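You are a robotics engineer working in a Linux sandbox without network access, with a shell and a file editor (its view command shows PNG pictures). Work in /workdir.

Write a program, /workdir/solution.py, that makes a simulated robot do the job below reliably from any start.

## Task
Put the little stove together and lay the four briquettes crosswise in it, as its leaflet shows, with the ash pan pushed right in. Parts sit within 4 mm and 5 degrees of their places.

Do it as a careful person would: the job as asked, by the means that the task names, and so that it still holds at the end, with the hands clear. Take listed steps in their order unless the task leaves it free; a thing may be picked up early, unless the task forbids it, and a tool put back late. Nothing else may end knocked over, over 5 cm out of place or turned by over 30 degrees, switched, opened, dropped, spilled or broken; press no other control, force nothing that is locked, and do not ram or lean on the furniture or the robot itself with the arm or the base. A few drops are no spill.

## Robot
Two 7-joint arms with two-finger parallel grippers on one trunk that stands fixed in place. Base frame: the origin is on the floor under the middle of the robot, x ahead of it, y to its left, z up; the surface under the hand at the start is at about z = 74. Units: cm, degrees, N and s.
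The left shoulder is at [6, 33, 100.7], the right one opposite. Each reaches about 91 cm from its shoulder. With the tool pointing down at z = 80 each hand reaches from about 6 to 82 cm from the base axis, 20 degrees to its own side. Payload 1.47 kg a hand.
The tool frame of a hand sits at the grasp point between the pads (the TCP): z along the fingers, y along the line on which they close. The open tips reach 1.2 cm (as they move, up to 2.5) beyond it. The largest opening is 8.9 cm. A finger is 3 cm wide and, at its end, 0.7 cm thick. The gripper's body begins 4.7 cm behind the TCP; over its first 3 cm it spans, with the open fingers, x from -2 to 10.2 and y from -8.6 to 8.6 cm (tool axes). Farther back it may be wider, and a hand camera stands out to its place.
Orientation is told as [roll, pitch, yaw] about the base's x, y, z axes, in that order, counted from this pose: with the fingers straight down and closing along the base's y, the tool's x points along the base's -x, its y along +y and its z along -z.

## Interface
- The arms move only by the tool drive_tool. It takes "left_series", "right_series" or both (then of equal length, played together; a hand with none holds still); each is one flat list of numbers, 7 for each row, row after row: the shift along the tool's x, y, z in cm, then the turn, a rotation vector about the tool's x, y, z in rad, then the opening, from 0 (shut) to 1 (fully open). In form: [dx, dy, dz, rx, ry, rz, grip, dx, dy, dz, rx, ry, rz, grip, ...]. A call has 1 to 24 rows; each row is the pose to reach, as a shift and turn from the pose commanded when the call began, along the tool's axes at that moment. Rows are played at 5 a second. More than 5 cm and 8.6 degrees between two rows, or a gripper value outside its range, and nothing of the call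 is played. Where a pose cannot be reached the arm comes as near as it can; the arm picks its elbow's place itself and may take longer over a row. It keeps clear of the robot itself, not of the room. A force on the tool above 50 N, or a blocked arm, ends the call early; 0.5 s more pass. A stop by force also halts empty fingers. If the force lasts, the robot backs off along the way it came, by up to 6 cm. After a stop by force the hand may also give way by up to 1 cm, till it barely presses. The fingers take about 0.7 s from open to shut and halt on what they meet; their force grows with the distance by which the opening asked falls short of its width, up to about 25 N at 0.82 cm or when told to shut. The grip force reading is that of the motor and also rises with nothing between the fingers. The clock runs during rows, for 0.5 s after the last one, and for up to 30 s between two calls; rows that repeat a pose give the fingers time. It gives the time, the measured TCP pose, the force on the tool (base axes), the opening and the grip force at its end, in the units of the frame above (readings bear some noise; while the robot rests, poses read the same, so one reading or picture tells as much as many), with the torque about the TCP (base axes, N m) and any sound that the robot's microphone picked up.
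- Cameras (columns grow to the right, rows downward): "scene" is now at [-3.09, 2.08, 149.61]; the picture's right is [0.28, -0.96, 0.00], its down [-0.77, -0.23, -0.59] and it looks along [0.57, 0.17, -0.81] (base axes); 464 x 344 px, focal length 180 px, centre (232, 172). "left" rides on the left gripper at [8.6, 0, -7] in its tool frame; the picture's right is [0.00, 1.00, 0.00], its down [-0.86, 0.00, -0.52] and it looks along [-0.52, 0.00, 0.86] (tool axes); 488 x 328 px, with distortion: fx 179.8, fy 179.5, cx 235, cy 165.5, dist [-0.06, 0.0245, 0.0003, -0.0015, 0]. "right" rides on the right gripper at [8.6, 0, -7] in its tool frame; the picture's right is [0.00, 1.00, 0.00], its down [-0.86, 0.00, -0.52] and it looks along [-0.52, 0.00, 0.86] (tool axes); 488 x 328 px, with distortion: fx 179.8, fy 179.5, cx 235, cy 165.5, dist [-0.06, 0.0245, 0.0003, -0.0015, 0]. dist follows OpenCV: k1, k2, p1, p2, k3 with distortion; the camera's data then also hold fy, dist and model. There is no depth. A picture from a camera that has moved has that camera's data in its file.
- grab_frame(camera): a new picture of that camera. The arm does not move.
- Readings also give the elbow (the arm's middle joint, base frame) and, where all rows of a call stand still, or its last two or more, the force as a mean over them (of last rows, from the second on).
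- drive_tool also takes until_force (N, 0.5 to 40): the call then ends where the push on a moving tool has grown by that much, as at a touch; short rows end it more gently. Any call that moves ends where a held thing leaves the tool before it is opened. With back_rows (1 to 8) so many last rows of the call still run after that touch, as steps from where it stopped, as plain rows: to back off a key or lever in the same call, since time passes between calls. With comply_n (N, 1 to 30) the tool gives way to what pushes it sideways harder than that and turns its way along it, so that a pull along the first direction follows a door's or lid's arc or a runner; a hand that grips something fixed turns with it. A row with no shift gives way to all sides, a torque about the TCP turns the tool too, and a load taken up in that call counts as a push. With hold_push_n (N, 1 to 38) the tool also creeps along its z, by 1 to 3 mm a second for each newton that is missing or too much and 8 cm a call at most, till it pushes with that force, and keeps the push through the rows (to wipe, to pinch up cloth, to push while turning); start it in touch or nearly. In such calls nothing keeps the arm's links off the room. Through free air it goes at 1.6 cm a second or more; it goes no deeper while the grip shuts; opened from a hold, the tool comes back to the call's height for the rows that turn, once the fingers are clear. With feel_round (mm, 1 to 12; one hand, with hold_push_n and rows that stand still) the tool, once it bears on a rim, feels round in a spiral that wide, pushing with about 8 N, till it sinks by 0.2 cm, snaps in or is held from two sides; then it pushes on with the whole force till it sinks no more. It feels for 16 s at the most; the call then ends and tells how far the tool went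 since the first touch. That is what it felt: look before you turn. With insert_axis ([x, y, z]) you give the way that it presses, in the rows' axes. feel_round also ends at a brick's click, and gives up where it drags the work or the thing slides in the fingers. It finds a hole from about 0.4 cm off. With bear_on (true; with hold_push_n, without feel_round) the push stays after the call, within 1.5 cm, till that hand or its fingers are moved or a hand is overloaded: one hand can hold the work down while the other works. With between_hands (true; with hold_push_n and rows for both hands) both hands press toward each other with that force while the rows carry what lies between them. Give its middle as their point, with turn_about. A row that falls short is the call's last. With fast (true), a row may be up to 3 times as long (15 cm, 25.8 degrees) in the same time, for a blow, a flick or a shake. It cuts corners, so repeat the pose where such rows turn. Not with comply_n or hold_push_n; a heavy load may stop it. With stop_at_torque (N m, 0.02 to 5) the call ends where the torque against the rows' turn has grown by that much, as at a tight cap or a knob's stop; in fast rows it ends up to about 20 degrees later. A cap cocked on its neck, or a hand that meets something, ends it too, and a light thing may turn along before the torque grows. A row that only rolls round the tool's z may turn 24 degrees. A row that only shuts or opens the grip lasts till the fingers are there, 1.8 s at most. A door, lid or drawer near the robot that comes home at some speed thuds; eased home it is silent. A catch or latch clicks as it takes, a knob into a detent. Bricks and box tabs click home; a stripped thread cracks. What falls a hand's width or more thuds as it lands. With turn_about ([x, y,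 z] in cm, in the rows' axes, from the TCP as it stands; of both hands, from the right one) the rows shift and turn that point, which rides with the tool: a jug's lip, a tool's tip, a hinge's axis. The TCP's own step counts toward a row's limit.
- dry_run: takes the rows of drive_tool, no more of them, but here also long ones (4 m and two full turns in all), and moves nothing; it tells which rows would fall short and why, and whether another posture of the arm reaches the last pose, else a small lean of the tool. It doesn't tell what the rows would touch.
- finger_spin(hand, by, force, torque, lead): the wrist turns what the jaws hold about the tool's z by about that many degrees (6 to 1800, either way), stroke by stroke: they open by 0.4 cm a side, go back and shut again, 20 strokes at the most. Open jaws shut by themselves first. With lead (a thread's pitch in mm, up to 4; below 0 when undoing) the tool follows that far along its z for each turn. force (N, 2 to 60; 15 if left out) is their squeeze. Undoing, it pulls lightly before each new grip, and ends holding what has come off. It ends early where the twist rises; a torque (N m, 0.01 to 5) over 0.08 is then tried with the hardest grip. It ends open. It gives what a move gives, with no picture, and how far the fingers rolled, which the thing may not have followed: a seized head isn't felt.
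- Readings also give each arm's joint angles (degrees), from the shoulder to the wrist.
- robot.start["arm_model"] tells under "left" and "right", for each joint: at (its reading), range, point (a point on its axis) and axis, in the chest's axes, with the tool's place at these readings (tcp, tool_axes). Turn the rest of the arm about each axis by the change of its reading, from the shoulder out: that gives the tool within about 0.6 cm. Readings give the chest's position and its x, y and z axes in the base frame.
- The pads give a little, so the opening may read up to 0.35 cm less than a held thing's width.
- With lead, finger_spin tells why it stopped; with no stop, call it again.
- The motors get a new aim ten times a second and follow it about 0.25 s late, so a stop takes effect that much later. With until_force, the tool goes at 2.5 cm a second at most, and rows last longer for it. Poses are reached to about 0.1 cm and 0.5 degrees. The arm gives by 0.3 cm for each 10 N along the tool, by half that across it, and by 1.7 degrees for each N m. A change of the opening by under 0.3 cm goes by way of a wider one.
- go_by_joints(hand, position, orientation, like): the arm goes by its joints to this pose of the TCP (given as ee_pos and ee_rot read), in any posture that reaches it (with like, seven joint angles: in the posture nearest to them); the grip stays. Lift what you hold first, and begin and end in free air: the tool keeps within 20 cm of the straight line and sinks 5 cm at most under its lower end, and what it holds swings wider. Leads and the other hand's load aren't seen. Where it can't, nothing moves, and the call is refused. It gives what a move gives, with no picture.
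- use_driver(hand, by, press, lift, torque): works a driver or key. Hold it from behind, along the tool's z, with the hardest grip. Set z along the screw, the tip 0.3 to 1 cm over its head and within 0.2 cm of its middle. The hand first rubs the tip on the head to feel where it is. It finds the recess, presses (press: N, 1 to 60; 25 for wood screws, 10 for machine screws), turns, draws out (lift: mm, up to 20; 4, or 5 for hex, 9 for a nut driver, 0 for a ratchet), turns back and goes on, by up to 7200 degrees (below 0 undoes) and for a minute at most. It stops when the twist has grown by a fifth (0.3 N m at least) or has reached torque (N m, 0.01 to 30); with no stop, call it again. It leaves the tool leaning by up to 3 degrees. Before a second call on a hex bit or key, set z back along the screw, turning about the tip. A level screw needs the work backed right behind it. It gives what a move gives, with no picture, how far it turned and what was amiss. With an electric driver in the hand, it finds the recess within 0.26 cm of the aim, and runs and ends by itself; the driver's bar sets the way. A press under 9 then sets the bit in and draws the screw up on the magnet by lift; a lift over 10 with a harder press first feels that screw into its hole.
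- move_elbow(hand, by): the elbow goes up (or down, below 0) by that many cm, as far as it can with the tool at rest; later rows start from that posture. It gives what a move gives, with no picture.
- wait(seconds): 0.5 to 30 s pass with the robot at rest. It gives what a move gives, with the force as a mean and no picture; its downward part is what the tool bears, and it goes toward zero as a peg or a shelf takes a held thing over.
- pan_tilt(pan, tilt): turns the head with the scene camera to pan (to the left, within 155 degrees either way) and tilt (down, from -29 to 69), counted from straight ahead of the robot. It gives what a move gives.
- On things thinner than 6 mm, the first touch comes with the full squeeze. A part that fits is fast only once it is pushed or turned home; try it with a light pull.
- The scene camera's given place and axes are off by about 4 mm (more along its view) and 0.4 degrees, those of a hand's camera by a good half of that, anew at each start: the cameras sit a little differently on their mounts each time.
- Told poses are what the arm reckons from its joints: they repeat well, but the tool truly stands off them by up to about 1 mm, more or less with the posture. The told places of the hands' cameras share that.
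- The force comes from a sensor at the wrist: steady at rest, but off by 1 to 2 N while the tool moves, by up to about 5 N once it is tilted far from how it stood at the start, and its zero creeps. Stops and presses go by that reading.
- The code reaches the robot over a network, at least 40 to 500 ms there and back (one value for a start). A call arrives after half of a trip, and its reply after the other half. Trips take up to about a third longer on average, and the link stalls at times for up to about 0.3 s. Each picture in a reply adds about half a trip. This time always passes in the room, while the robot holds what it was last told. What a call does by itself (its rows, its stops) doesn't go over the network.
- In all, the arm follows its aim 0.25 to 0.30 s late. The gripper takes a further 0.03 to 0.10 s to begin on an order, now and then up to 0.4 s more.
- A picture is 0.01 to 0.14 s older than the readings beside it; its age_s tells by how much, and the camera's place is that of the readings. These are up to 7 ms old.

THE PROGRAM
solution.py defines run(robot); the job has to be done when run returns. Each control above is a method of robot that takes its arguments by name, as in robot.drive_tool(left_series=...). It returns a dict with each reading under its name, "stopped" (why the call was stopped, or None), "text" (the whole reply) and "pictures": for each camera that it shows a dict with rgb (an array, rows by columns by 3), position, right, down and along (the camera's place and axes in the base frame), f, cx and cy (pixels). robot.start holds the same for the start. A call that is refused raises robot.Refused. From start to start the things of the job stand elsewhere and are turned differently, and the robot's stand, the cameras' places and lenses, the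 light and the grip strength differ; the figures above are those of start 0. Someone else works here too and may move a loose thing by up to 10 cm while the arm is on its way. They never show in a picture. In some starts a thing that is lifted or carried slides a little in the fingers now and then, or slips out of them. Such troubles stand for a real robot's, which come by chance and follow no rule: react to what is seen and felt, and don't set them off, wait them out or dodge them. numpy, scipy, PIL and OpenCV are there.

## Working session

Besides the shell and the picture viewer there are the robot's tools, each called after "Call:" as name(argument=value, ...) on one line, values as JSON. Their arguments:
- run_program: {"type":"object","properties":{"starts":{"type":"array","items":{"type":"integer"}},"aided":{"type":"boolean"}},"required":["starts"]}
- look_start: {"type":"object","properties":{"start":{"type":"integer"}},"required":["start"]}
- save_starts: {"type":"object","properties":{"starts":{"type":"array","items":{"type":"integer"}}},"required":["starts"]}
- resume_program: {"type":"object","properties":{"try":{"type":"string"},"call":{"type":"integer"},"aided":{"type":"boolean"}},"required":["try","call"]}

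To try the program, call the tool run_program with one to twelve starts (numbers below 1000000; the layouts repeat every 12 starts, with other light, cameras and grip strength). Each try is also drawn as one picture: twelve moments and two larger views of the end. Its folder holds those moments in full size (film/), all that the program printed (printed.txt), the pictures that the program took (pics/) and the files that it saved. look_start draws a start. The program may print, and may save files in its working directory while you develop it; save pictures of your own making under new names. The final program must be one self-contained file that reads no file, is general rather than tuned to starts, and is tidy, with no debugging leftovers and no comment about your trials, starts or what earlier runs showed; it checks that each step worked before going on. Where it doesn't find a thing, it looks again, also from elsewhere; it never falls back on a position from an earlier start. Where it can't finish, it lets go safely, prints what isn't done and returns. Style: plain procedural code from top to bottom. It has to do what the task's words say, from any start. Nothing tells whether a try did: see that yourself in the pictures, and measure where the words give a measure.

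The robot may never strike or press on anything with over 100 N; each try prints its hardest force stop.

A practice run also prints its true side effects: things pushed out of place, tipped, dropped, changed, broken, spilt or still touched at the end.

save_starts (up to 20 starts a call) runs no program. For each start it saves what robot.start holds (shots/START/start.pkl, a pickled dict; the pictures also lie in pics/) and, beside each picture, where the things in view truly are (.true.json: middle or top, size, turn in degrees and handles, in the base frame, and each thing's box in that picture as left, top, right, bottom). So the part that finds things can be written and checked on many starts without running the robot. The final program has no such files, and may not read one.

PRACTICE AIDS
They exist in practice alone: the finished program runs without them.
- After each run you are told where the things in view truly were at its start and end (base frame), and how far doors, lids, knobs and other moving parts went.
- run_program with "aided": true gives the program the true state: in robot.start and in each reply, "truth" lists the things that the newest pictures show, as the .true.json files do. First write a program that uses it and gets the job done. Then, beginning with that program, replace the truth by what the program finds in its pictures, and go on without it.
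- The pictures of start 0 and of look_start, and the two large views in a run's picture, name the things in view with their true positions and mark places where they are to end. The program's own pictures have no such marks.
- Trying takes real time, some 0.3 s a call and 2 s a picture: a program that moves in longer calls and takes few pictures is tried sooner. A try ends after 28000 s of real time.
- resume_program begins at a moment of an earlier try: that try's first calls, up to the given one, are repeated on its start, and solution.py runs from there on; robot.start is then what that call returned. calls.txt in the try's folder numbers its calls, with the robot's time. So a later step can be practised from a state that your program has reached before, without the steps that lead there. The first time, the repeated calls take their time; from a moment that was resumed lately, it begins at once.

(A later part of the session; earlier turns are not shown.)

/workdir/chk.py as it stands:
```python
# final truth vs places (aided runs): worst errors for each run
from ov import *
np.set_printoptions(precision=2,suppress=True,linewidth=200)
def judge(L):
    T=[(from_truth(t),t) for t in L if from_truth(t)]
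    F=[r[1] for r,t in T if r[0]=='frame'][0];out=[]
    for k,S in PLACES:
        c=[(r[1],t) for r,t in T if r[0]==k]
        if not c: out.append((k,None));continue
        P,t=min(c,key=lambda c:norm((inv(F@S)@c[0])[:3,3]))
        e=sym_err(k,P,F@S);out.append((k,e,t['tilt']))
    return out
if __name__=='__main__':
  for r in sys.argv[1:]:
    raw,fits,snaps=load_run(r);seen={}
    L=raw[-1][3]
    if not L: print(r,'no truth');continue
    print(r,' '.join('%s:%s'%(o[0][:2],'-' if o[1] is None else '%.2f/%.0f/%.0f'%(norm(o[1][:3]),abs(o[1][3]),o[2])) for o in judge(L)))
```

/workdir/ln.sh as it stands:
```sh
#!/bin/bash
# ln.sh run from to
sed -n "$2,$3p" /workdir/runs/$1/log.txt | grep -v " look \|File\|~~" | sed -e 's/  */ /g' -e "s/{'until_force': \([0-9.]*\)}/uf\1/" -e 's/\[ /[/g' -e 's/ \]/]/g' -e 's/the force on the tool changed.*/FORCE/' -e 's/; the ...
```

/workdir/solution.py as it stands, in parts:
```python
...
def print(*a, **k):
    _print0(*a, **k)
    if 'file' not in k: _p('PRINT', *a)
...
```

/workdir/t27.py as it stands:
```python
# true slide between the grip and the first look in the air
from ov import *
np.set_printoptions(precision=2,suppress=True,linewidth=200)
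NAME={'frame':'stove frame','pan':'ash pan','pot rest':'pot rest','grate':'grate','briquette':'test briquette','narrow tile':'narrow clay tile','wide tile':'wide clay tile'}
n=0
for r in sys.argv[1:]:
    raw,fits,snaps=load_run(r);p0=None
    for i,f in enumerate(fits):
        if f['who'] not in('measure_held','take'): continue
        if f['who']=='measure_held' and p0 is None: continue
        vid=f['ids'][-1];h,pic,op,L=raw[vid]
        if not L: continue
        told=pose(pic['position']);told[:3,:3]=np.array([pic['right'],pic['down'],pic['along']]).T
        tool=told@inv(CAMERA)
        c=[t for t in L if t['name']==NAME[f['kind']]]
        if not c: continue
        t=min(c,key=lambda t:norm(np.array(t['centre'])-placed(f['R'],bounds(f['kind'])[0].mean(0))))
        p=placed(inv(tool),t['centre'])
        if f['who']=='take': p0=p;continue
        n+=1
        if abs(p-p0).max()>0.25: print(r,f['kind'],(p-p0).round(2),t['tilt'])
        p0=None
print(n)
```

Call:
run_program(starts=[31,32,33,34,35,36,37,38,39,40,41,42], aided=true)

```text
start 31: the program ran to its end; ended at 672 s after 326 calls; force stops 0; side effects: none; picture: runs/019_start31/film.png
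truly, at the start (base frame, cm): stove frame middle [49.3, -1.3, 81.5], turned -178.0 degrees; ash pan middle [54.7, 17.0, 75.8], turned -90.0 degrees; grate middle [52.1, 35.9, 74.8], turned 144.0 degrees; test briquette middle [73.6, -9.2, 75.7], turned 84.0 degrees; test briquette middle [72.0, -20.1, 75.7], turned -180.0 degrees; test briquette middle [72.0, -25.9, 75.7], turned 0.0 degrees; test briquette middle [72.0, -31.7, 75.7], turned -180.0 degrees; narrow clay tile middle [66.9, 29.5, 79.0], turned -90.0 degrees; narrow clay tile middle [70.3, 29.5, 79.0], turned -90.0 degrees; wide clay tile middle [73.7, 29.5, 79.0], turned -90.0 degrees; wide clay tile middle [77.1, 29.5, 79.0], turned -90.0 degrees; pot rest middle [46.1, -30.7, 75.0], turned 114.0 degrees; pot rest middle [59.6, -23.0, 75.0], turned -180.0 degrees; address label middle [59.5, 75.5, 81.5], turned -90.0 degrees; wrapped briquette middle [42.0, 63.7, 75.9], turned 4.0 degrees; wrapped briquette middle [42.0, 71.1, 75.9], turned 2.0 degrees
truly, at the end (base frame, cm): stove frame middle [49.3, -1.3, 81.5], turned -178.0 degrees; ash pan middle [49.3, 0.7, 76.3], turned -178.0 degrees; grate middle [49.5, -3.1, 79.2], turned -178.0 degrees; test briquette middle [49.5, -5.8, 80.7], turned -178.0 degrees; test briquette middle [49.4, -0.4, 80.7], turned -177.0 degrees; test briquette middle [52.0, -3.0, 84.2], turned 92.0 degrees; test briquette middle [46.8, -3.2, 84.2], turned -88.0 degrees; narrow clay tile middle [41.9, -3.4, 83.2], turned -88.0 degrees; narrow clay tile middle [57.1, -2.7, 83.2], turned -88.0 degrees; wide clay tile middle [49.7, -9.8, 83.2], turned 2.0 degrees; wide clay tile middle [49.1, 3.7, 83.2], turned 2.0 degrees; pot rest middle [55.2, -2.9, 88.6], turned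 2.0 degrees; pot rest middle [43.7, -3.4, 88.6], turned -178.0 degrees; wrapped briquette middle [42.0, 63.7, 75.9], turned 4.0 degrees; ejector disc middle [50.0, -49.5, 74.8], turned -90.0 degrees; wrapped briquette middle [42.0, 71.1, 75.9], turned 2.0 degrees
The stove is together.

start 32: the program ran to its end; ended at 710 s after 352 calls; force stops 0; side effects: none; picture: runs/019_start32/film.png
truly, at the start (base frame, cm): stove frame middle [50.8, -11.9, 81.5], turned -15.0 degrees; ash pan middle [54.7, 7.0, 75.8], turned -90.0 degrees; grate middle [53.8, 28.0, 74.8], turned 145.0 degrees; test briquette middle [72.0, -24.3, 75.7], turned 0.0 degrees; test briquette middle [72.0, -30.1, 75.7], turned -180.0 degrees; test briquette middle [72.0, -35.9, 75.7], turned 0.0 degrees; test briquette middle [72.0, -41.7, 75.7], turned -180.0 degrees; narrow clay tile middle [66.9, 19.5, 79.0], turned -90.0 degrees; narrow clay tile middle [70.3, 19.5, 79.0], turned -90.0 degrees; wide clay tile middle [73.7, 19.5, 79.0], turned -90.0 degrees; wide clay tile middle [77.1, 19.5, 79.0], turned -90.0 degrees; pot rest middle [71.4, -9.2, 75.0], turned -176.0 degrees; pot rest middle [59.6, -33.0, 75.0], turned -180.0 degrees; wrapped briquette middle [42.0, 53.7, 75.9], turned 4.0 degrees; wrapped briquette middle [42.0, 61.1, 75.9], turned 2.0 degrees; address label middle [59.5, 65.5, 81.5], turned -90.0 degrees
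truly, at the end (base frame, cm): stove frame middle [48.6, -8.7, 81.5], turned -16.0 degrees; ash pan middle [48.1, -10.6, 76.3], turned -16.0 degrees; grate middle [49.2, -7.1, 79.2], turned 164.0 degrees; test briquette middle [50.1, -4.4, 80.7], turned -16.0 degrees; test briquette middle [46.7, -6.2, 84.2], turned -106.0 degrees; test briquette middle [51.8, -7.6, 84.2], turned 74.0 degrees; test briquette middle [48.4, -9.5, 80.7], turned 163.0 degrees; narrow clay tile middle [56.5, -9.2, 83.2], turned -106.0 degrees; narrow clay tile middle [41.8, -4.9, 83.2], turned -106.0 degrees; wide clay tile middle [51.0, -0.5, 83.2], turned -16.0 degrees; wide clay tile middle [47.2, -13.6, 83.2], turned -16.0 degrees; pot rest middle [43.6, -5.4, 88.6], turned 164.0 degrees; pot rest middle [54.6, -8.6, 88.6], turned -16.0 degrees; wrapped briquette middle [42.0, 53.7, 75.9], turned 4.0 degrees; wrapped briquette middle [42.0, 61.1, 75.9], turned 2.0 degrees; ejector disc middle [50.0, -59.5, 74.8], turned -90.0 degrees
The stove is together.

start 33: the program ran to its end; ended at 1006 s after 487 calls; force stops 0; side effects: none; picture: runs/019_start33/film.png
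truly, at the start (base frame, cm): stove frame middle [66.4, 8.2, 81.5], turned -89.0 degrees; ash pan middle [55.8, 30.7, 75.8], turned -90.0 degrees; grate middle [55.6, 49.5, 74.8], turned -53.0 degrees; test briquette middle [72.0, -4.3, 75.7], turned 0.0 degrees; test briquette middle [58.8, -5.0, 75.7], turned 168.0 degrees; test briquette middle [74.3, -15.0, 75.7], turned 7.0 degrees; test briquette middle [67.0, -21.7, 75.7], turned -176.0 degrees; narrow clay tile middle [68.4, 39.8, 79.0], turned -91.0 degrees; narrow clay tile middle [71.8, 39.8, 79.0], turned -91.0 degrees; wide clay tile middle [75.2, 39.7, 79.0], turned -91.0 degrees; wide clay tile middle [78.6, 39.7, 79.0], turned -91.0 degrees; pot rest middle [41.0, 2.7, 75.0], turned -28.0 degrees; pot rest middle [51.2, -14.8, 75.0], turned -98.0 degrees; wrapped briquette middle [42.0, 73.7, 75.9], turned 4.0 degrees; wrapped briquette middle [42.0, 81.1, 75.9], turned 2.0 degrees; ejector disc middle [50.5, -31.5, 74.8], turned -90.0 degrees
truly, at the end (base frame, cm): stove frame middle [38.2, 22.7, 81.5], turned -36.0 degrees; ash pan middle [37.0, 21.1, 76.3], turned -36.0 degrees; grate middle [39.3, 24.1, 79.2], turned -36.0 degrees; test briquette middle [41.4, 22.5, 84.2], turned 54.0 degrees; test briquette middle [40.8, 26.2, 80.7], turned 144.0 degrees; test briquette middle [37.1, 25.7, 84.2], turned 54.0 degrees; test briquette middle [37.5, 22.0, 80.7], turned -36.0 degrees; narrow clay tile middle [45.3, 19.6, 83.2], turned 54.0 degrees; narrow clay tile middle [33.1, 28.6, 83.2], turned 54.0 degrees; wide clay tile middle [43.3, 29.6, 83.2], turned -36.0 degrees; wide clay tile middle [35.1, 18.6, 83.2], turned -37.0 degrees; pot rest middle [43.8, 20.7, 88.6], turned -36.0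 degrees; pot rest middle [34.7, 27.5, 88.6], turned 144.0 degrees; guide plate middle [51.3, -59.0, 75.7], turned -90.0 degrees; plate rest middle [51.3, -59.0, 74.6], turned -90.0 degrees; wrapped briquette middle [42.0, 73.7, 75.9], turned 4.0 degrees
The stove is together.

start 34: the program ran to its end; ended at 760 s after 357 calls; force stops 0; side effects: none; picture: runs/019_start34/film.png
truly, at the start (base frame, cm): stove frame middle [66.1, 9.2, 81.5], turned -98.0 degrees; ash pan middle [54.2, 28.5, 75.8], turned -83.0 degrees; grate middle [55.4, 46.2, 74.8], turned 140.0 degrees; test briquette middle [75.8, -4.4, 75.7], turned 3.0 degrees; test briquette middle [73.5, -10.1, 75.7], turned 177.0 degrees; test briquette middle [74.0, -17.0, 75.7], turned -17.0 degrees; test briquette middle [74.9, -24.8, 75.7], turned 178.0 degrees; narrow clay tile middle [67.3, 39.3, 79.0], turned -90.0 degrees; narrow clay tile middle [70.7, 39.3, 79.0], turned -90.0 degrees; wide clay tile middle [74.1, 39.3, 79.0], turned -90.0 degrees; wide clay tile middle [77.5, 39.3, 79.0], turned -90.0 degrees; pot rest middle [55.2, -13.2, 75.0], turned 57.0 degrees; pot rest middle [38.9, -12.3, 75.0], turned -12.0 degrees; ejector disc middle [50.5, -31.5, 74.8], turned -90.0 degrees; press pipe middle [58.5, -30.5, 77.7], turned -90.0 degrees; ejector disc middle [50.0, -39.5, 74.8], turned -90.0 degrees
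truly, at the end (base frame, cm): stove frame middle [53.9, 10.0, 81.5], turned -50.0 degrees; ash pan middle [52.5, 8.7, 76.3], turned -50.0 degrees; grate middle [55.3, 11.1, 79.2], turned 130.0 degrees; test briquette middle [57.2, 12.9, 80.7], turned -50.0 degrees; test briquette middle [57.0, 9.1, 84.2], turned -140.0 degrees; test briquette middle [53.2, 9.5, 80.7], turned -50.0 degrees; test briquette middle [53.5, 13.2, 84.2], turned -140.0 degrees; narrow clay tile middle [60.2, 5.3, 83.2], turned 40.0 degrees; narrow clay tile middle [50.4, 17.1, 83.2], turned 40.0 degrees; wide clay tile middle [60.5, 15.6, 83.2], turned -50.0 degrees; wide clay tile middle [50.0, 6.8, 83.2], turned -50.0 degrees; pot rest middle [51.6, 15.5, 88.6], turned 130.0 degrees; pot rest middle [59.0, 6.8, 88.6], turned -50.0 degrees; guide plate middle [51.3, -59.0, 75.7], turned -90.0 degrees; plate rest middle [51.3, -59.0, 74.6], turned -90.0 degrees; wrapped briquette middle [42.0, 73.7, 75.9], turned 4.0 degrees
The stove is together.

start 35: the program ran to its end; ended at 992 s after 477 calls; force stops 0; side effects: none; picture: runs/019_start35/film.png
truly, at the start (base frame, cm): stove frame middle [67.4, 18.4, 81.5], turned -170.0 degrees; ash pan middle [47.1, 22.8, 75.8], turned 164.0 degrees; grate middle [52.9, 40.4, 74.8], turned -4.0 degrees; test briquette middle [72.5, -1.9, 75.7], turned 8.0 degrees; test briquette middle [71.2, -10.0, 75.7], turned 171.0 degrees; test briquette middle [72.3, -16.1, 75.7], turned 1.0 degrees; test briquette middle [69.7, -23.2, 75.7], turned 169.0 degrees; narrow clay tile middle [66.2, 38.3, 79.0], turned -89.0 degrees; narrow clay tile middle [69.6, 38.4, 79.0], turned -89.0 degrees; wide clay tile middle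 [73.0, 38.5, 79.0], turned -89.0 degrees; wide clay tile middle [76.4, 38.6, 79.0], turned -89.0 degrees; pot rest middle [41.0, 1.6, 75.0], turned 148.0 degrees; pot rest middle [56.1, -15.9, 75.0], turned 2.0 degrees; wrapped briquette middle [42.0, 73.7, 75.9], turned 4.0 degrees; wrapped briquette middle [42.0, 81.1, 75.9], turned 2.0 degrees; press pipe middle [58.5, -30.5, 77.7], turned -90.0 degrees
truly, at the end (base frame, cm): stove frame middle [57.0, 6.7, 81.5], turned -54.0 degrees; ash pan middle [55.5, 5.5, 76.3], turned -54.0 degrees; grate middle [58.4, 7.7, 79.2], turned -54.0 degrees; test briquette middle [56.8, 9.9, 84.2], turned 36.0 degrees; test briquette middle [60.5, 9.3, 80.7], turned 127.0 degrees; test briquette middle [60.0, 5.5, 84.2], turned 36.0 degrees; test briquette middle [56.4, 6.2, 80.7], turned -53.0 degrees; narrow clay tile middle [63.0, 1.6, 83.2], turned 36.0 degrees; narrow clay tile middle [53.9, 13.9, 83.2], turned 36.0 degrees; wide clay tile middle [64.0, 11.7, 83.2], turned -54.0 degrees; wide clay tile middle [53.0, 3.6, 83.2], turned 127.0 degrees; pot rest middle [55.0, 12.3, 88.6], turned 126.0 degrees; pot rest middle [61.8, 3.1, 88.6], turned -54.0 degrees; guide plate middle [51.3, -59.0, 75.7], turned -90.0 degrees; plate rest middle [51.3, -59.0, 74.6], turned -90.0 degrees; wrapped briquette middle [42.0, 73.7, 75.9], turned 4.0 degrees
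The stove is together.

start 36: the program ran to its end; ended at 678 s after 351 calls; force stops 0; side effects: none; picture: runs/019_start36/film.png
truly, at the start (base frame, cm): stove frame middle [67.8, -1.0, 81.5], turned -95.0 degrees; ash pan middle [43.0, 5.4, 75.8], turned -88.0 degrees; grate middle [53.6, 32.6, 74.8], turned 162.0 degrees; test briquette middle [74.2, -14.2, 75.7], turned 6.0 degrees; test briquette middle [72.5, -20.2, 75.7], turned -176.0 degrees; test briquette middle [72.0, -25.9, 75.7], turned 0.0 degrees; test briquette middle [74.7, -32.4, 75.7], turned -170.0 degrees; narrow clay tile middle [66.9, 29.5, 79.0], turned -90.0 degrees; narrow clay tile middle [70.3, 29.5, 79.0], turned -90.0 degrees; wide clay tile middle [73.7, 29.5, 79.0], turned -90.0 degrees; wide clay tile middle [77.1, 29.5, 79.0], turned -90.0 degrees; pot rest middle [41.2, -17.4, 75.0], turned -117.0 degrees; pot rest middle [61.8, -23.7, 75.0], turned -176.0 degrees; press pipe middle [58.5, -40.5, 77.7], turned -90.0 degrees; ejector disc middle [50.5, -41.5, 74.8], turned -90.0 degrees; press pipe middle [66.5, -40.0, 77.7], turned -90.0 degrees
truly, at the end (base frame, cm): stove frame middle [56.8, 4.8, 81.5], turned -71.0 degrees; ash pan middle [55.0, 4.2, 76.3], turned -71.0 degrees; grate middle [58.6, 5.3, 79.2], turned 108.0 degrees; test briquette middle [59.4, 2.8, 84.2], turned 19.0 degrees; test briquette middle [56.0, 4.4, 80.7], turned 108.0 degrees; test briquette middle [61.0, 6.3, 80.7], turned 109.0 degrees; test briquette middle [57.7, 7.9, 84.2], turned -161.0 degrees; narrow clay tile middle [61.0, -1.9, 83.2], turned 19.0 degrees; narrow clay tile middle [56.1, 12.6, 83.2], turned 19.0 degrees; wide clay tile middle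 [65.0, 7.5, 83.2], turned -71.0 degrees; wide clay tile middle [52.1, 3.2, 83.2], turned -71.0 degrees; pot rest middle [56.6, 10.8, 88.6], turned 109.0 degrees; pot rest middle [60.4, 0.0, 88.6], turned -71.0 degrees; wrapped briquette middle [42.0, 63.7, 75.9], turned 4.0 degrees; wrapped briquette middle [42.0, 71.1, 75.9], turned 2.0 degrees; ejector disc middle [50.0, -49.5, 74.8], turned -90.0 degrees
The stove is together.

start 37: the program ran to its end; ended at 735 s after 353 calls; force stops 0; side effects: none; picture: runs/019_start37/film.png
truly, at the start (base frame, cm): stove frame middle [63.5, 8.5, 81.5], turned -87.0 degrees; ash pan middle [41.7, 25.3, 75.8], turned -79.0 degrees; grate middle [46.4, 46.9, 74.8], turned -16.0 degrees; test briquette middle [72.8, -4.5, 75.7], turned -3.0 degrees; test briquette middle [71.6, -10.3, 75.7], turned -179.0 degrees; test briquette middle [72.1, -16.2, 75.7], turned -5.0 degrees; test briquette middle [74.6, -22.7, 75.7], turned -171.0 degrees; narrow clay tile middle [65.5, 36.0, 79.0], turned -76.0 degrees; narrow clay tile middle [68.8, 36.8, 79.0], turned -76.0 degrees; wide clay tile middle [72.2, 37.6, 79.0], turned -76.0 degrees; wide clay tile middle [75.5, 38.4, 79.0], turned -76.0 degrees; pot rest middle [47.1, -11.4, 75.0], turned 22.0 degrees; pot rest middle [60.1, -14.1, 75.0], turned -167.0 degrees; wrapped briquette middle [42.0, 73.7, 75.9], turned 4.0 degrees; ejector disc middle [50.5, -31.5, 74.8], turned -90.0 degrees; press pipe middle [58.5, -30.5, 77.7], turned -90.0 degrees
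truly, at the end (base frame, cm): stove frame middle [50.2, 11.9, 81.5], turned -56.0 degrees; ash pan middle [48.6, 10.8, 76.3], turned -56.0 degrees; grate middle [51.7, 12.9, 79.2], turned -56.0 degrees; test briquette middle [54.0, 14.3, 80.7], turned -56.0 degrees; test briquette middle [53.2, 10.6, 84.2], turned -146.0 degrees; test briquette middle [49.5, 11.4, 80.7], turned -56.0 degrees; test briquette middle [50.2, 15.1, 84.2], turned -146.0 degrees; narrow clay tile middle [55.9, 6.6, 83.2], turned 34.0 degrees; narrow clay tile middle [47.5, 19.3, 83.2], turned 34.0 degrees; wide clay tile middle [57.3, 16.7, 83.2], turned -56.0 degrees; wide clay tile middle [46.0, 9.1, 83.2], turned -56.0 degrees; pot rest middle [48.6, 17.6, 88.6], turned 124.0 degrees; pot rest middle [54.8, 8.1, 88.6], turned -56.0 degrees; guide plate middle [51.3, -59.0, 75.7], turned -90.0 degrees; plate rest middle [51.3, -59.0, 74.6], turned -90.0 degrees; wrapped briquette middle [42.0, 73.7, 75.9], turned 4.0 degrees
The stove is together.

start 38: the program ran to its end; ended at 656 s after 353 calls; force stops 0; side effects: none; picture: runs/019_start38/film.png
truly, at the start (base frame, cm): stove frame middle [65.8, 10.5, 81.5], turned -91.0 degrees; ash pan middle [42.8, 14.8, 75.8], turned -89.0 degrees; grate middle [32.1, 32.0, 74.8], turned -167.0 degrees; test briquette middle [71.9, -3.6, 75.7], turned -2.0 degrees; test briquette middle [73.3, -9.4, 75.7], turned 179.0 degrees; test briquette middle [73.0, -15.3, 75.7], turned 3.0 degrees; test briquette middle [70.8, -24.4, 75.7], turned -178.0 degrees; narrow clay tile middle [60.3, 37.3, 79.0], turned -108.0 degrees; narrow clay tile middle [63.5, 36.3, 79.0], turned -108.0 degrees; wide clay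 tile middle [66.8, 35.3, 79.0], turned -108.0 degrees; wide clay tile middle [70.0, 34.3, 79.0], turned -108.0 degrees; pot rest middle [33.8, -1.0, 75.0], turned 52.0 degrees; pot rest middle [58.1, -9.3, 75.0], turned 150.0 degrees; ejector disc middle [50.5, -31.5, 74.8], turned -90.0 degrees; press pipe middle [58.5, -30.5, 77.7], turned -90.0 degrees; ejector disc middle [50.0, -39.5, 74.8], turned -90.0 degrees
truly, at the end (base frame, cm): stove frame middle [51.4, 10.9, 81.5], turned -45.0 degrees; ash pan middle [50.0, 9.5, 76.3], turned -45.0 degrees; grate middle [52.7, 12.0, 79.2], turned 134.0 degrees; test briquette middle [54.6, 13.9, 80.7], turned -45.0 degrees; test briquette middle [50.8, 14.1, 84.2], turned -135.0 degrees; test briquette middle [54.5, 10.3, 84.2], turned 45.0 degrees; test briquette middle [50.6, 10.3, 80.7], turned -45.0 degrees; narrow clay tile middle [57.9, 6.6, 83.2], turned -135.0 degrees; narrow clay tile middle [47.3, 17.6, 83.2], turned -136.0 degrees; wide clay tile middle [57.5, 16.9, 83.2], turned 135.0 degrees; wide clay tile middle [47.8, 7.3, 83.2], turned 135.0 degrees; pot rest middle [56.6, 8.1, 88.6], turned -45.0 degrees; pot rest middle [48.6, 16.2, 88.6], turned 135.0 degrees; guide plate middle [51.3, -59.0, 75.7], turned -90.0 degrees; plate rest middle [51.3, -59.0, 74.6], turned -90.0 degrees; wrapped briquette middle [42.0, 73.7, 75.9], turned 4.0 degrees
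The stove is together.

start 39: the program ran to its end; ended at 728 s after 376 calls; force stops 0; side effects: none; picture: runs/019_start39/film.png
truly, at the start (base frame, cm): stove frame middle [66.2, 2.8, 81.5], turned -89.0 degrees; ash pan middle [39.3, 14.8, 75.8], turned -48.0 degrees; grate middle [50.9, 39.8, 74.8], turned 165.0 degrees; test briquette middle [72.0, -9.3, 75.7], turned 0.0 degrees; test briquette middle [72.9, -14.9, 75.7], turned 175.0 degrees; test briquette middle [75.6, -20.7, 75.7], turned 2.0 degrees; test briquette middle [71.4, -27.6, 75.7], turned -170.0 degrees; narrow clay tile middle [64.7, 25.3, 79.0], turned -67.0 degrees; narrow clay tile middle [67.8, 26.7, 79.0], turned -67.0 degrees; wide clay tile middle [70.9, 28.0, 79.0], turned -67.0 degrees; wide clay tile middle [74.1, 29.4, 79.0], turned -67.0 degrees; pot rest middle [42.6, -8.4, 75.0], turned 93.0 degrees; pot rest middle [58.2, -16.8, 75.0], turned -161.0 degrees; wrapped briquette middle [42.0, 68.7, 75.9], turned 4.0 degrees; address label middle [59.5, 80.5, 81.5], turned -90.0 degrees; wrapped briquette middle [42.0, 76.1, 75.9], turned 2.0 degrees
truly, at the end (base frame, cm): stove frame middle [47.5, 9.5, 81.5], turned -54.0 degrees; ash pan middle [45.9, 8.4, 76.3], turned -54.0 degrees; grate middle [48.9, 10.5, 79.2], turned 126.0 degrees; test briquette middle [46.7, 9.1, 80.7], turned 126.0 degrees; test briquette middle [50.4, 8.4, 84.2], turned -144.0 degrees; test briquette middle [47.4, 12.8, 84.2], turned 35.0 degrees; test briquette middle [51.1, 12.1, 80.7], turned 126.0 degrees; narrow clay tile middle [53.3, 4.4, 83.2], turned 35.0 degrees; narrow clay tile middle [44.5, 16.8, 83.2], turned 35.0 degrees; wide clay tile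 middle [54.5, 14.6, 83.2], turned -55.0 degrees; wide clay tile middle [43.3, 6.7, 83.2], turned -55.0 degrees; pot rest middle [45.6, 15.2, 88.6], turned 126.0 degrees; pot rest middle [52.3, 5.9, 88.6], turned -54.0 degrees; wrapped briquette middle [42.0, 68.7, 75.9], turned 4.0 degrees; guide plate middle [51.3, -64.0, 75.7], turned -90.0 degrees; ejector disc middle [50.0, -44.5, 74.8], turned -90.0 degrees
The stove is together.

start 40: the program ran to its end; ended at 765 s after 352 calls; force stops 0; side effects: none; picture: runs/019_start40/film.png
truly, at the start (base frame, cm): stove frame middle [66.5, -1.3, 81.5], turned -96.0 degrees; ash pan middle [43.6, 17.6, 75.8], turned 141.0 degrees; grate middle [53.1, 39.4, 74.8], turned 7.0 degrees; test briquette middle [72.0, -14.3, 75.7], turned 0.0 degrees; test briquette middle [72.2, -20.3, 75.7], turned 176.0 degrees; test briquette middle [74.1, -26.0, 75.7], turned 3.0 degrees; test briquette middle [70.9, -33.6, 75.7], turned -173.0 degrees; narrow clay tile middle [66.2, 30.1, 79.0], turned -91.0 degrees; narrow clay tile middle [69.6, 30.1, 79.0], turned -91.0 degrees; wide clay tile middle [73.0, 30.0, 79.0], turned -91.0 degrees; wide clay tile middle [76.4, 29.9, 79.0], turned -91.0 degrees; pot rest middle [37.0, -15.4, 75.0], turned 104.0 degrees; pot rest middle [53.6, -22.2, 75.0], turned 172.0 degrees; press pipe middle [58.5, -40.5, 77.7], turned -90.0 degrees; press pipe middle [66.5, -40.0, 77.7], turned -90.0 degrees; ejector disc middle [50.5, -41.5, 74.8], turned -90.0 degrees
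truly, at the end (base frame, cm): stove frame middle [58.1, 3.2, 81.5], turned -75.0 degrees; ash pan middle [56.3, 2.6, 76.3], turned -75.0 degrees; grate middle [59.9, 3.6, 79.2], turned -75.0 degrees; test briquette middle [57.3, 3.1, 80.7], turned 106.0 degrees; test briquette middle [60.6, 1.1, 84.2], turned -165.0 degrees; test briquette middle [59.3, 6.3, 84.2], turned 16.0 degrees; test briquette middle [62.4, 4.5, 80.7], turned -74.0 degrees; narrow clay tile middle [61.9, -3.6, 83.2], turned 16.0 degrees; narrow clay tile middle [57.9, 11.0, 83.2], turned 15.0 degrees; wide clay tile middle [66.4, 5.6, 83.2], turned -75.0 degrees; wide clay tile middle [53.3, 1.9, 83.2], turned -75.0 degrees; pot rest middle [58.4, 9.2, 88.6], turned 105.0 degrees; pot rest middle [61.4, -1.8, 88.6], turned -75.0 degrees; wrapped briquette middle [42.0, 63.7, 75.9], turned 4.0 degrees; ejector disc middle [50.0, -49.5, 74.8], turned -90.0 degrees; wrapped briquette middle [42.0, 71.1, 75.9], turned 2.0 degrees
The stove is together.

start 41: the program ran to its end; ended at 829 s after 407 calls; force stops 0; side effects: none; picture: runs/019_start41/film.png
truly, at the start (base frame, cm): stove frame middle [67.5, -1.2, 81.5], turned -93.0 degrees; ash pan middle [45.8, 14.1, 75.8], turned -99.0 degrees; grate middle [43.6, 34.2, 74.8], turned -155.0 degrees; test briquette middle [73.6, -14.8, 75.7], turned 3.0 degrees; test briquette middle [70.2, -20.2, 75.7], turned -178.0 degrees; test briquette middle [72.0, -25.9, 75.7], turned 0.0 degrees; test briquette middle [59.7, -29.6, 75.7], turned -169.0 degrees; narrow clay tile middle [66.9, 29.5, 79.0], turned -90.0 degrees; narrow clay tile middle [70.3, 29.5, 79.0], turned -90.0 degrees; wide clay tile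 middle [73.7, 29.5, 79.0], turned -90.0 degrees; wide clay tile middle [77.1, 29.5, 79.0], turned -90.0 degrees; pot rest middle [43.4, -2.8, 75.0], turned -66.0 degrees; pot rest middle [48.8, -25.8, 75.0], turned -8.0 degrees
truly, at the end (base frame, cm): stove frame middle [45.9, 15.3, 81.5], turned -66.0 degrees; ash pan middle [44.1, 14.4, 76.3], turned -66.0 degrees; grate middle [47.5, 15.9, 79.2], turned 114.0 degrees; test briquette middle [46.5, 18.5, 84.2], turned 25.0 degrees; test briquette middle [48.7, 13.7, 84.2], turned -156.0 degrees; test briquette middle [45.2, 14.8, 80.7], turned -66.0 degrees; test briquette middle [49.8, 17.2, 80.7], turned -66.0 degrees; narrow clay tile middle [50.6, 9.0, 83.2], turned 24.0 degrees; narrow clay tile middle [44.3, 23.0, 83.2], turned 24.0 degrees; wide clay tile middle [53.7, 18.8, 83.2], turned -66.0 degrees; wide clay tile middle [41.2, 13.2, 83.2], turned -66.0 degrees; pot rest middle [49.8, 10.8, 88.6], turned -66.0 degrees; pot rest middle [45.2, 21.2, 88.6], turned 114.0 degrees; wrapped briquette middle [42.0, 63.7, 75.9], turned 4.0 degrees; ejector disc middle [50.0, -49.5, 74.8], turned -90.0 degrees; wrapped briquette middle [42.0, 71.1, 75.9], turned 2.0 degrees
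The stove is together.

start 42: the program ran to its end; ended at 879 s after 437 calls; force stops 0; side effects: none; picture: runs/019_start42/film.png
truly, at the start (base frame, cm): stove frame middle [65.2, 9.0, 81.5], turned -90.0 degrees; ash pan middle [54.7, 27.0, 75.8], turned -90.0 degrees; grate middle [49.3, 45.7, 74.8], turned 134.0 degrees; test briquette middle [64.8, -3.9, 75.7], turned -11.0 degrees; test briquette middle [73.1, -13.3, 75.7], turned -109.0 degrees; test briquette middle [60.1, -18.7, 75.7], turned -81.0 degrees; test briquette middle [72.0, -21.7, 75.7], turned -180.0 degrees; narrow clay tile middle [66.9, 39.5, 79.0], turned -90.0 degrees; narrow clay tile middle [70.3, 39.5, 79.0], turned -90.0 degrees; wide clay tile middle [73.7, 39.5, 79.0], turned -90.0 degrees; wide clay tile middle [77.1, 39.5, 79.0], turned -90.0 degrees; pot rest middle [48.8, -15.2, 75.0], turned 28.0 degrees; pot rest middle [39.2, 7.0, 75.0], turned -19.0 degrees; wrapped briquette middle [42.0, 73.7, 75.9], turned 4.0 degrees; wrapped briquette middle [42.0, 81.1, 75.9], turned 2.0 degrees; firelighter box middle [58.0, 73.5, 75.5], turned -2.0 degrees
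truly, at the end (base frame, cm): stove frame middle [50.9, 12.8, 81.5], turned -56.0 degrees; ash pan middle [49.4, 11.6, 76.3], turned -56.0 degrees; grate middle [52.4, 13.8, 79.2], turned 124.0 degrees; test briquette middle [54.5, 15.2, 80.7], turned -56.0 degrees; test briquette middle [50.3, 12.3, 80.7], turned -56.0 degrees; test briquette middle [53.9, 11.6, 84.2], turned -146.0 degrees; test briquette middle [51.0, 16.1, 84.2], turned -146.0 degrees; narrow clay tile middle [56.6, 7.4, 83.2], turned 34.0 degrees; narrow clay tile middle [48.2, 20.2, 83.2], turned 33.0 degrees; wide clay tile middle [58.1, 17.5, 83.2], turned -56.0 degrees; wide clay tile middle [46.7, 10.0, 83.2], turned -57.0 degrees; pot rest middle [55.6, 9.0, 88.6], turned -56.0 degrees; pot rest middle [49.3, 18.5, 88.6], turned 124.0 degrees; guide plate middle [51.3, -59.0, 75.7], turned -90.0 degrees; plate rest middle [51.3, -59.0, 74.6], turned -90.0 degrees; wrapped briquette middle [42.0, 73.7, 75.9], turned 4.0 degrees
The stove is together.
```

```bash
cd /workdir; cat > ev.sh <<'E'
#!/bin/bash
# ev.sh NNN : events of a batch
for d in /workdir/runs/$1_start*; do echo "$(basename $d): pulls $(grep -c '>> pull_frame' $d/log.txt) $(grep -h 'PRINT Look\|PRINT Not\|PRINT The hands\|>> centre\|>> set_aside\|>> find_fallen' $d/log.txt | sed -e 's/PRINT Looking again, as the//' -e 's/  */ /g' | tr '\n' ';')"; done
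E
chmod +x ev.sh; ./ev.sh 019; python chk.py $(ls runs | grep ^019_); OMP_NUM_THREADS=1 python t27.py $(ls runs | grep ^019_); cp -r src src_019
```

```text
019_start31: pulls 0 
019_start32: pulls 1 
019_start33: pulls 6 
019_start34: pulls 1 
019_start35: pulls 5  473.4 grate is not where it was.;
019_start36: pulls 1 
019_start37: pulls 1 
019_start38: pulls 1 
019_start39: pulls 2 
019_start40: pulls 1 
019_start41: pulls 3 
019_start42: pulls 1  87.1 >> set_aside pot rest ; 328.3 grate slipped out of the fingers.;
019_start31 pa:0.09/0/0 gr:0.18/0/0 br:0.13/0/0 br:0.17/1/0 br:0.16/0/0 br:0.12/0/0 na:0.20/0/0 na:0.18/0/0 wi:0.16/0/0 wi:0.12/0/0 po:0.17/0/0 po:0.14/0/0
019_start32 pa:0.05/0/0 gr:0.17/0/0 br:0.30/0/0 br:0.15/1/0 br:0.23/0/0 br:0.23/0/0 na:0.16/0/0 na:0.11/0/0 wi:0.11/0/0 wi:0.10/0/0 po:0.05/0/0 po:0.07/0/0
019_start33 pa:0.06/0/0 gr:0.12/0/0 br:0.13/0/0 br:0.19/0/0 br:0.11/0/0 br:0.11/0/0 na:0.14/0/0 na:0.11/0/0 wi:0.12/0/0 wi:0.16/1/0 po:0.09/0/0 po:0.11/0/0
019_start34 pa:0.10/0/0 gr:0.12/0/0 br:0.15/0/0 br:0.14/0/0 br:0.11/0/0 br:0.10/0/0 na:0.12/0/0 na:0.18/0/0 wi:0.14/0/0 wi:0.12/0/0 po:0.11/0/0 po:0.06/0/0
019_start35 pa:0.09/0/0 gr:0.11/0/0 br:0.13/1/0 br:0.19/1/0 br:0.12/0/0 br:0.11/0/0 na:0.15/0/0 na:0.11/0/0 wi:0.13/0/0 wi:0.19/1/0 po:0.05/0/0 po:0.09/0/0
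019_start36 pa:0.06/0/0 gr:0.19/1/0 br:0.12/0/0 br:0.16/1/0 br:0.13/0/0 br:0.15/0/0 na:0.14/0/0 na:0.16/0/0 wi:0.17/0/0 wi:0.15/0/0 po:0.10/0/0 po:0.06/0/0
019_start37 pa:0.02/0/0 gr:0.11/0/0 br:0.18/0/0 br:0.12/0/0 br:0.13/0/0 br:0.11/0/0 na:0.11/0/0 na:0.18/0/0 wi:0.10/0/0 wi:0.11/0/0 po:0.08/0/0 po:0.16/0/0
019_start38 pa:0.03/0/0 gr:0.18/1/0 br:0.18/0/0 br:0.18/0/0 br:0.12/0/0 br:0.13/0/0 na:0.22/0/0 na:0.13/1/0 wi:0.12/0/0 wi:0.10/0/0 po:0.10/0/0 po:0.05/0/0
019_start39 pa:0.05/0/0 gr:0.11/0/0 br:0.10/0/0 br:0.18/0/0 br:0.14/0/0 br:0.16/1/0 na:0.14/1/0 na:0.16/1/0 wi:0.14/1/0 wi:0.23/1/0 po:0.05/0/0 po:0.08/0/0
019_start40 pa:0.13/0/0 gr:0.16/0/0 br:0.18/1/0 br:0.20/1/0 br:0.16/0/0 br:0.23/1/0 na:0.20/1/0 na:0.13/0/0 wi:0.21/0/0 wi:0.14/0/0 po:0.16/0/0 po:0.11/0/0
019_start41 pa:0.11/0/0 gr:0.15/0/0 br:0.20/0/0 br:0.22/0/0 br:0.20/0/0 br:0.14/1/0 na:0.11/0/0 na:0.14/0/0 wi:0.11/0/0 wi:0.13/0/0 po:0.06/0/0 po:0.07/0/0
019_start42 pa:0.16/0/0 gr:0.11/0/0 br:0.15/0/0 br:0.20/0/0 br:0.12/0/0 br:0.20/0/0 na:0.12/0/0 na:0.18/1/0 wi:0.17/0/0 wi:0.11/1/0 po:0.08/0/0 po:0.16/0/0
019_start31 pan [0.16 0.07 0.45] 4
019_start31 grate [-0.13 -0.09  0.79] 0
019_start31 wide tile [-0.16 -0.02  0.59] 1
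019_start32 pan [0.02 0.03 0.31] 3
019_start32 wide tile [-0.11  0.16  0.35] 0
019_start32 wide tile [-0.18  0.1   0.4 ] 0
019_start35 pan [ 0.01 -0.04  0.49] 4
019_start35 wide tile [-0.1  -0.02  0.3 ] 1
019_start36 briquette [-0.12 -0.02  0.31] 1
019_start36 narrow tile [0.06 0.09 1.07] 1
019_start37 wide tile [-0.    0.02  0.57] 0
019_start39 briquette [ 0.09  0.07 -0.3 ] 4
019_start40 narrow tile [-0.02 -0.26 -0.01] 0
144
```

```bash
cd /workdir; cat build.sh; ./build.sh; awk 'length>120{print FILENAME": "FNR": "$0}' src/*.py; python - <<'E'
import ast,re
s=open('solution.py').read();t=ast.parse(s)
names=[n.name for n in t.body if isinstance(n,(ast.FunctionDef,ast.ClassDef))]+[x.id for n in t.body if isinstance(n,ast.Assign) for tt in n.targets for x in ast.walk(tt) if isinstance(x,ast.Name)]
print([n for n in names if len(re.findall(r'\b'+n+r'\b',s))<2])
print([n.name for n in t.body if isinstance(n,ast.FunctionDef) and not ast.get_docstring(n) and n.end_lineno-n.lineno>5])
E
python -m pyflakes solution.py 2>&1 | head; ./ln.sh 019_start42 150 260 | grep -A12 -B8 "slipped" | cut -c1-150 | head -40
```

```text
#!/bin/bash
cd /workdir; cat src/[a-z]_*.py > solution.py
[ "$1" = dbg ] && cat hooks.py $2 >> solution.py
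python -c "import ast;ast.parse(open('solution.py').read())" && wc -l solution.py
1609 solution.py
src/c_vision.py: 206:             twist[:6] = best_twist(J, np.minimum(contrast, 25) * own * (worth / error)[:, None] ** 0.5, spread[:6], span)
src/c_vision.py: 210:             places = np.arange(0.5 - span, span - 0.4, 0.5) + 0.25 * (left - right) / np.minimum(left + right - 2 * middle, -1e-3)
src/c_vision.py: 214:                 pick = np.argmax(peaks * np.exp(-0.5 * ((places - (J @ twist)[:, None]) / (2 * width[:, None])) ** 2), 1)
src/c_vision.py: 477:         if len(guesses) < 8 and all(apart(kind, T, other @ flat(0, 0, 0, flip)) > 1.5 for other in guesses for flip in flips(kind)):
src/e_plan.py: 72:     """The ways to take a part: a cost, the hold, and the tool's pose on the part as it comes and once it has gripped."""
src/e_plan.py: 77:             square = (flat(*hold.site, hold.yaw + flip) @ pose((slide + np.clip(-0.04 * lean, -0.8, 0.8), 0, 0), (0, lean, 0))
src/e_plan.py: 191:                 + 30 * beyond_reach(position, heading, needed) + np.minimum(3 * beyond_reach(position, heading, later), 15)
src/e_plan.py: 229:         used += [p + h * frame_outline() for p, h in zip(*drawn(position, heading, post, pull * np.linspace(0.1, 1, 10)))]
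src/f_job.py: 214: LEVELS = {"grate": ((9.9, 0.1, 8.7), (1.2, 0.08, 0.8)), "briquette": ((1.2, 0.12, 0.1),), "pot rest": ((2.1, 0.08, 1.4),),
src/f_job.py: 306:             if sink(hand, frame_pose() @ raised(seat, height - drop), 3) < 0.25 and not ("tile" in kind and has_swung(hand)):
src/f_job.py: 380:         spot = next((T for T in spots if best_goal(hand, part, part["hold"], part["grip"], T, False)[0] < TOUCH), part["home"])
src/f_job.py: 497:         if beyond_reach(position, heading, needed) < 1 and (step or not in_pans_way(obstacle_map()[0], position, heading)):
src/f_job.py: 514:     strays = sorted(filter(astray, parts), key=lambda p: (p["kind"] != "pan") * placed(p["pose"], core(p["kind"]))[:, 2].mean())
src/f_job.py: 530:     state.update(robot=robot, reading=robot.start, grip={hand: 1.0 for hand in HANDS}, held={}, parked=set(), used=set(),
[]
['hand_boxes', 'view_of', 'take', 'lower_in', 'slide_in', 'put_down', 'run']
python3.13: No module named pyflakes
 318.6 fit28 loose grate share 0.91 moved [0.01 0. -0.01] [0. 0.02 -0.] ERR [0.07 -0.01 0.01] -0.3 tilt 0.1/0
 321.7 #132 l 6 uf6 [49.25 45.79 77.19] [-0.1 0. 133.7] F [0.7 0.2 0.] op 3.04 
 323.3 #133 l 3 [49.24 45.79 77.17] [-0.1 0.1 133.7] F [0.9 0.5 -0.2] op 0.8 
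 323.3 fit29 take grate share 0.92 moved [0.01 0.04 -0.02] [-0.06 -0.23 0.02] ERR [0.08 -0.03 0.] -0.2 tilt 0.2/0
 325.2 #135 l 5 [49.29 45.77 80.17] [-0.1 0.1 133.7] F [0.3 0.2 -5.1] op 0.8 
 325.2 >> lower_in left 
 326.9 #136 l 5 [49.27 45.78 94.62] [-0.2 0.1 133.7] F [0.6 0.1 -0.4] op 0.0 
 328.3 #137 l 3 [49.31 45.77 94.7] [-0.2 0.1 133.7] F [0.3 0. -0.1] op 3.0 
 328.3 PRINT Looking again, as the grate slipped out of the fingers.
 328.3 >> let_go
 331.1 #138 l 11 [36. 54.92 106.] [-0.1 -0.2 -143.8] F [0.6 0.1 -0.3] op 3.0 
 331.9 #139 go_by l 0 {'position': [36, 55, 106]} [36. 55.03 106.01] [0. 0.2 -144.] F [0.7 0.1 0.] op 3.0 
 331.9 >> survey
 335.9 #140 l 17 [40.33 30.46 100.42] [0.2 20.1 107.6] F [0.5 -0.1 0.3] op 8.88 
 339.4 #142 l 13 [62.33 33.81 100.5] [0. 19.9 -179.2] F [0.1 0.2 -0.4] op 8.88 
 341.8 #144 l 7 [57.35 5.45 100.36] [0.1 20.2 -143.1] F [0.3 0.1 0.2] op 8.88 
 344.9 #146 l 12 [35.97 54.98 106.] [0.3 0.1 -144.1] F [0.7 -0.1 0.2] op 8.88 
 346.2 #147 go_by l 0 {'position': [36, 55, 106]} [35.96 54.98 106.03] [0.1 0.1 -144.] F [0.5 0.2 0.] op 8.88 
 350.4 #148 r 18 [41.12 -24.65 100.46] [-0.1 19.8 -98.8] F [0.2 -0.1 -0.8] op 8.88 
 353.8 #150 r 13 [62.37 -28.44 100.48] [-0.3 20.1 -175.6] F [0.1 0.1 -0.6] op 8.88 
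 356.0 #152 r 7 [57.12 -0.03 100.43] [0.1 20. 147.9] F [0.3 0. -1.] op 8.88 
```

```bash
cd /workdir && ls && wc -l src/*.py solution.py && cat build.sh && cat src/a_head.py
```

```text
build.sh
chk.py
crop.py
dev.py
drops.py
drops_show.py
ed.py
ev.sh
exp1.py
exp2.py
exp3.py
exp4.py
exp5.py
exp6.py
explib.py
fitdev.py
hooks.py
lg.sh
ln.sh
mont.py
o1.txt
o2.txt
ov.py
pics
q1.pkl
runs
shots
show.py
solution.py
src
src_019
start0
t1.py
t10.py
t11.py
t12.py
t13.py
t14.py
t15.py
t16.py
t17.py
t18.py
t19.py
t2.py
t20.py
t21.py
t22.py
t23.py
t24.py
t25.py
t26.py
t27.py
t28.py
t29.py
t3.py
t30.py
t31.py
t32.py
t4.py
t5.py
t6.py
t7.py
t8.py
t9.py
tools.py
variants.py
    68 src/a_head.py
   124 src/b_models.py
   505 src/c_vision.py
   113 src/d_motion.py
   243 src/e_plan.py
   556 src/f_job.py
  1609 solution.py
  3218 total
#!/bin/bash
cd /workdir; cat src/[a-z]_*.py > solution.py
[ "$1" = dbg ] && cat hooks.py $2 >> solution.py
python -c "import ast;ast.parse(open('solution.py').read())" && wc -l solution.py
"""Puts the test stove together as its leaflet shows.

Every part is found in the hand cameras' pictures by its colour and outline, and measured by
fitting a model of its edges. The fits are tight, so each part is measured again in the hand,
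together with the frame, just before it goes in. Units: cm, degrees and N.
"""
import collections
import functools
import itertools

import cv2
import numpy as np
from numpy.linalg import inv, norm
from scipy.spatial.transform import Rotation

HANDS = ("left", "right")
UP = np.array([0.0, 0.0, 1.0])
TABLE = 74.0   # height of the bench

state = {}   # robot, its last reading, grip orders, camera mounts, table height and colour
parts = []   # the frame, then each other part: kind, pose, and whether it is built in


class Trouble(Exception):
    """A step did not work."""


# ---------------------------------------------------------------- poses

def pose(shift=(0, 0, 0), turn=(0, 0, 0)):
    """A 4 x 4 pose from a shift and a rotation vector in degrees."""
    T = np.eye(4)
    T[:3, :3] = Rotation.from_rotvec(np.array(turn, float), degrees=True).as_matrix()
    T[:3, 3] = shift
    return T


def flat(x, y, z, yaw):
    return pose((x, y, z), (0, 0, yaw))


def placed(T, points):
    return np.asarray(points, float) @ T[:3, :3].T + T[:3, 3]


def turn_of(T):
    return Rotation.from_matrix(T[:3, :3]).as_rotvec(degrees=True)


def yaw_of(T):
    return np.degrees(np.arctan2(T[1, 0], T[0, 0]))


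def wrap(angle):
    return (angle + 180) % 360 - 180


def unit(v):
    return v / np.maximum(norm(v, axis=-1, keepdims=True), 1e-9)


def gap(A, B):
    """Distance and angle between two poses."""
    return norm(A[:3, 3] - B[:3, 3]), norm(turn_of(inv(A) @ B))


DOWN = pose(turn=(0, 180, 0))   # the tool with its fingers straight down
```

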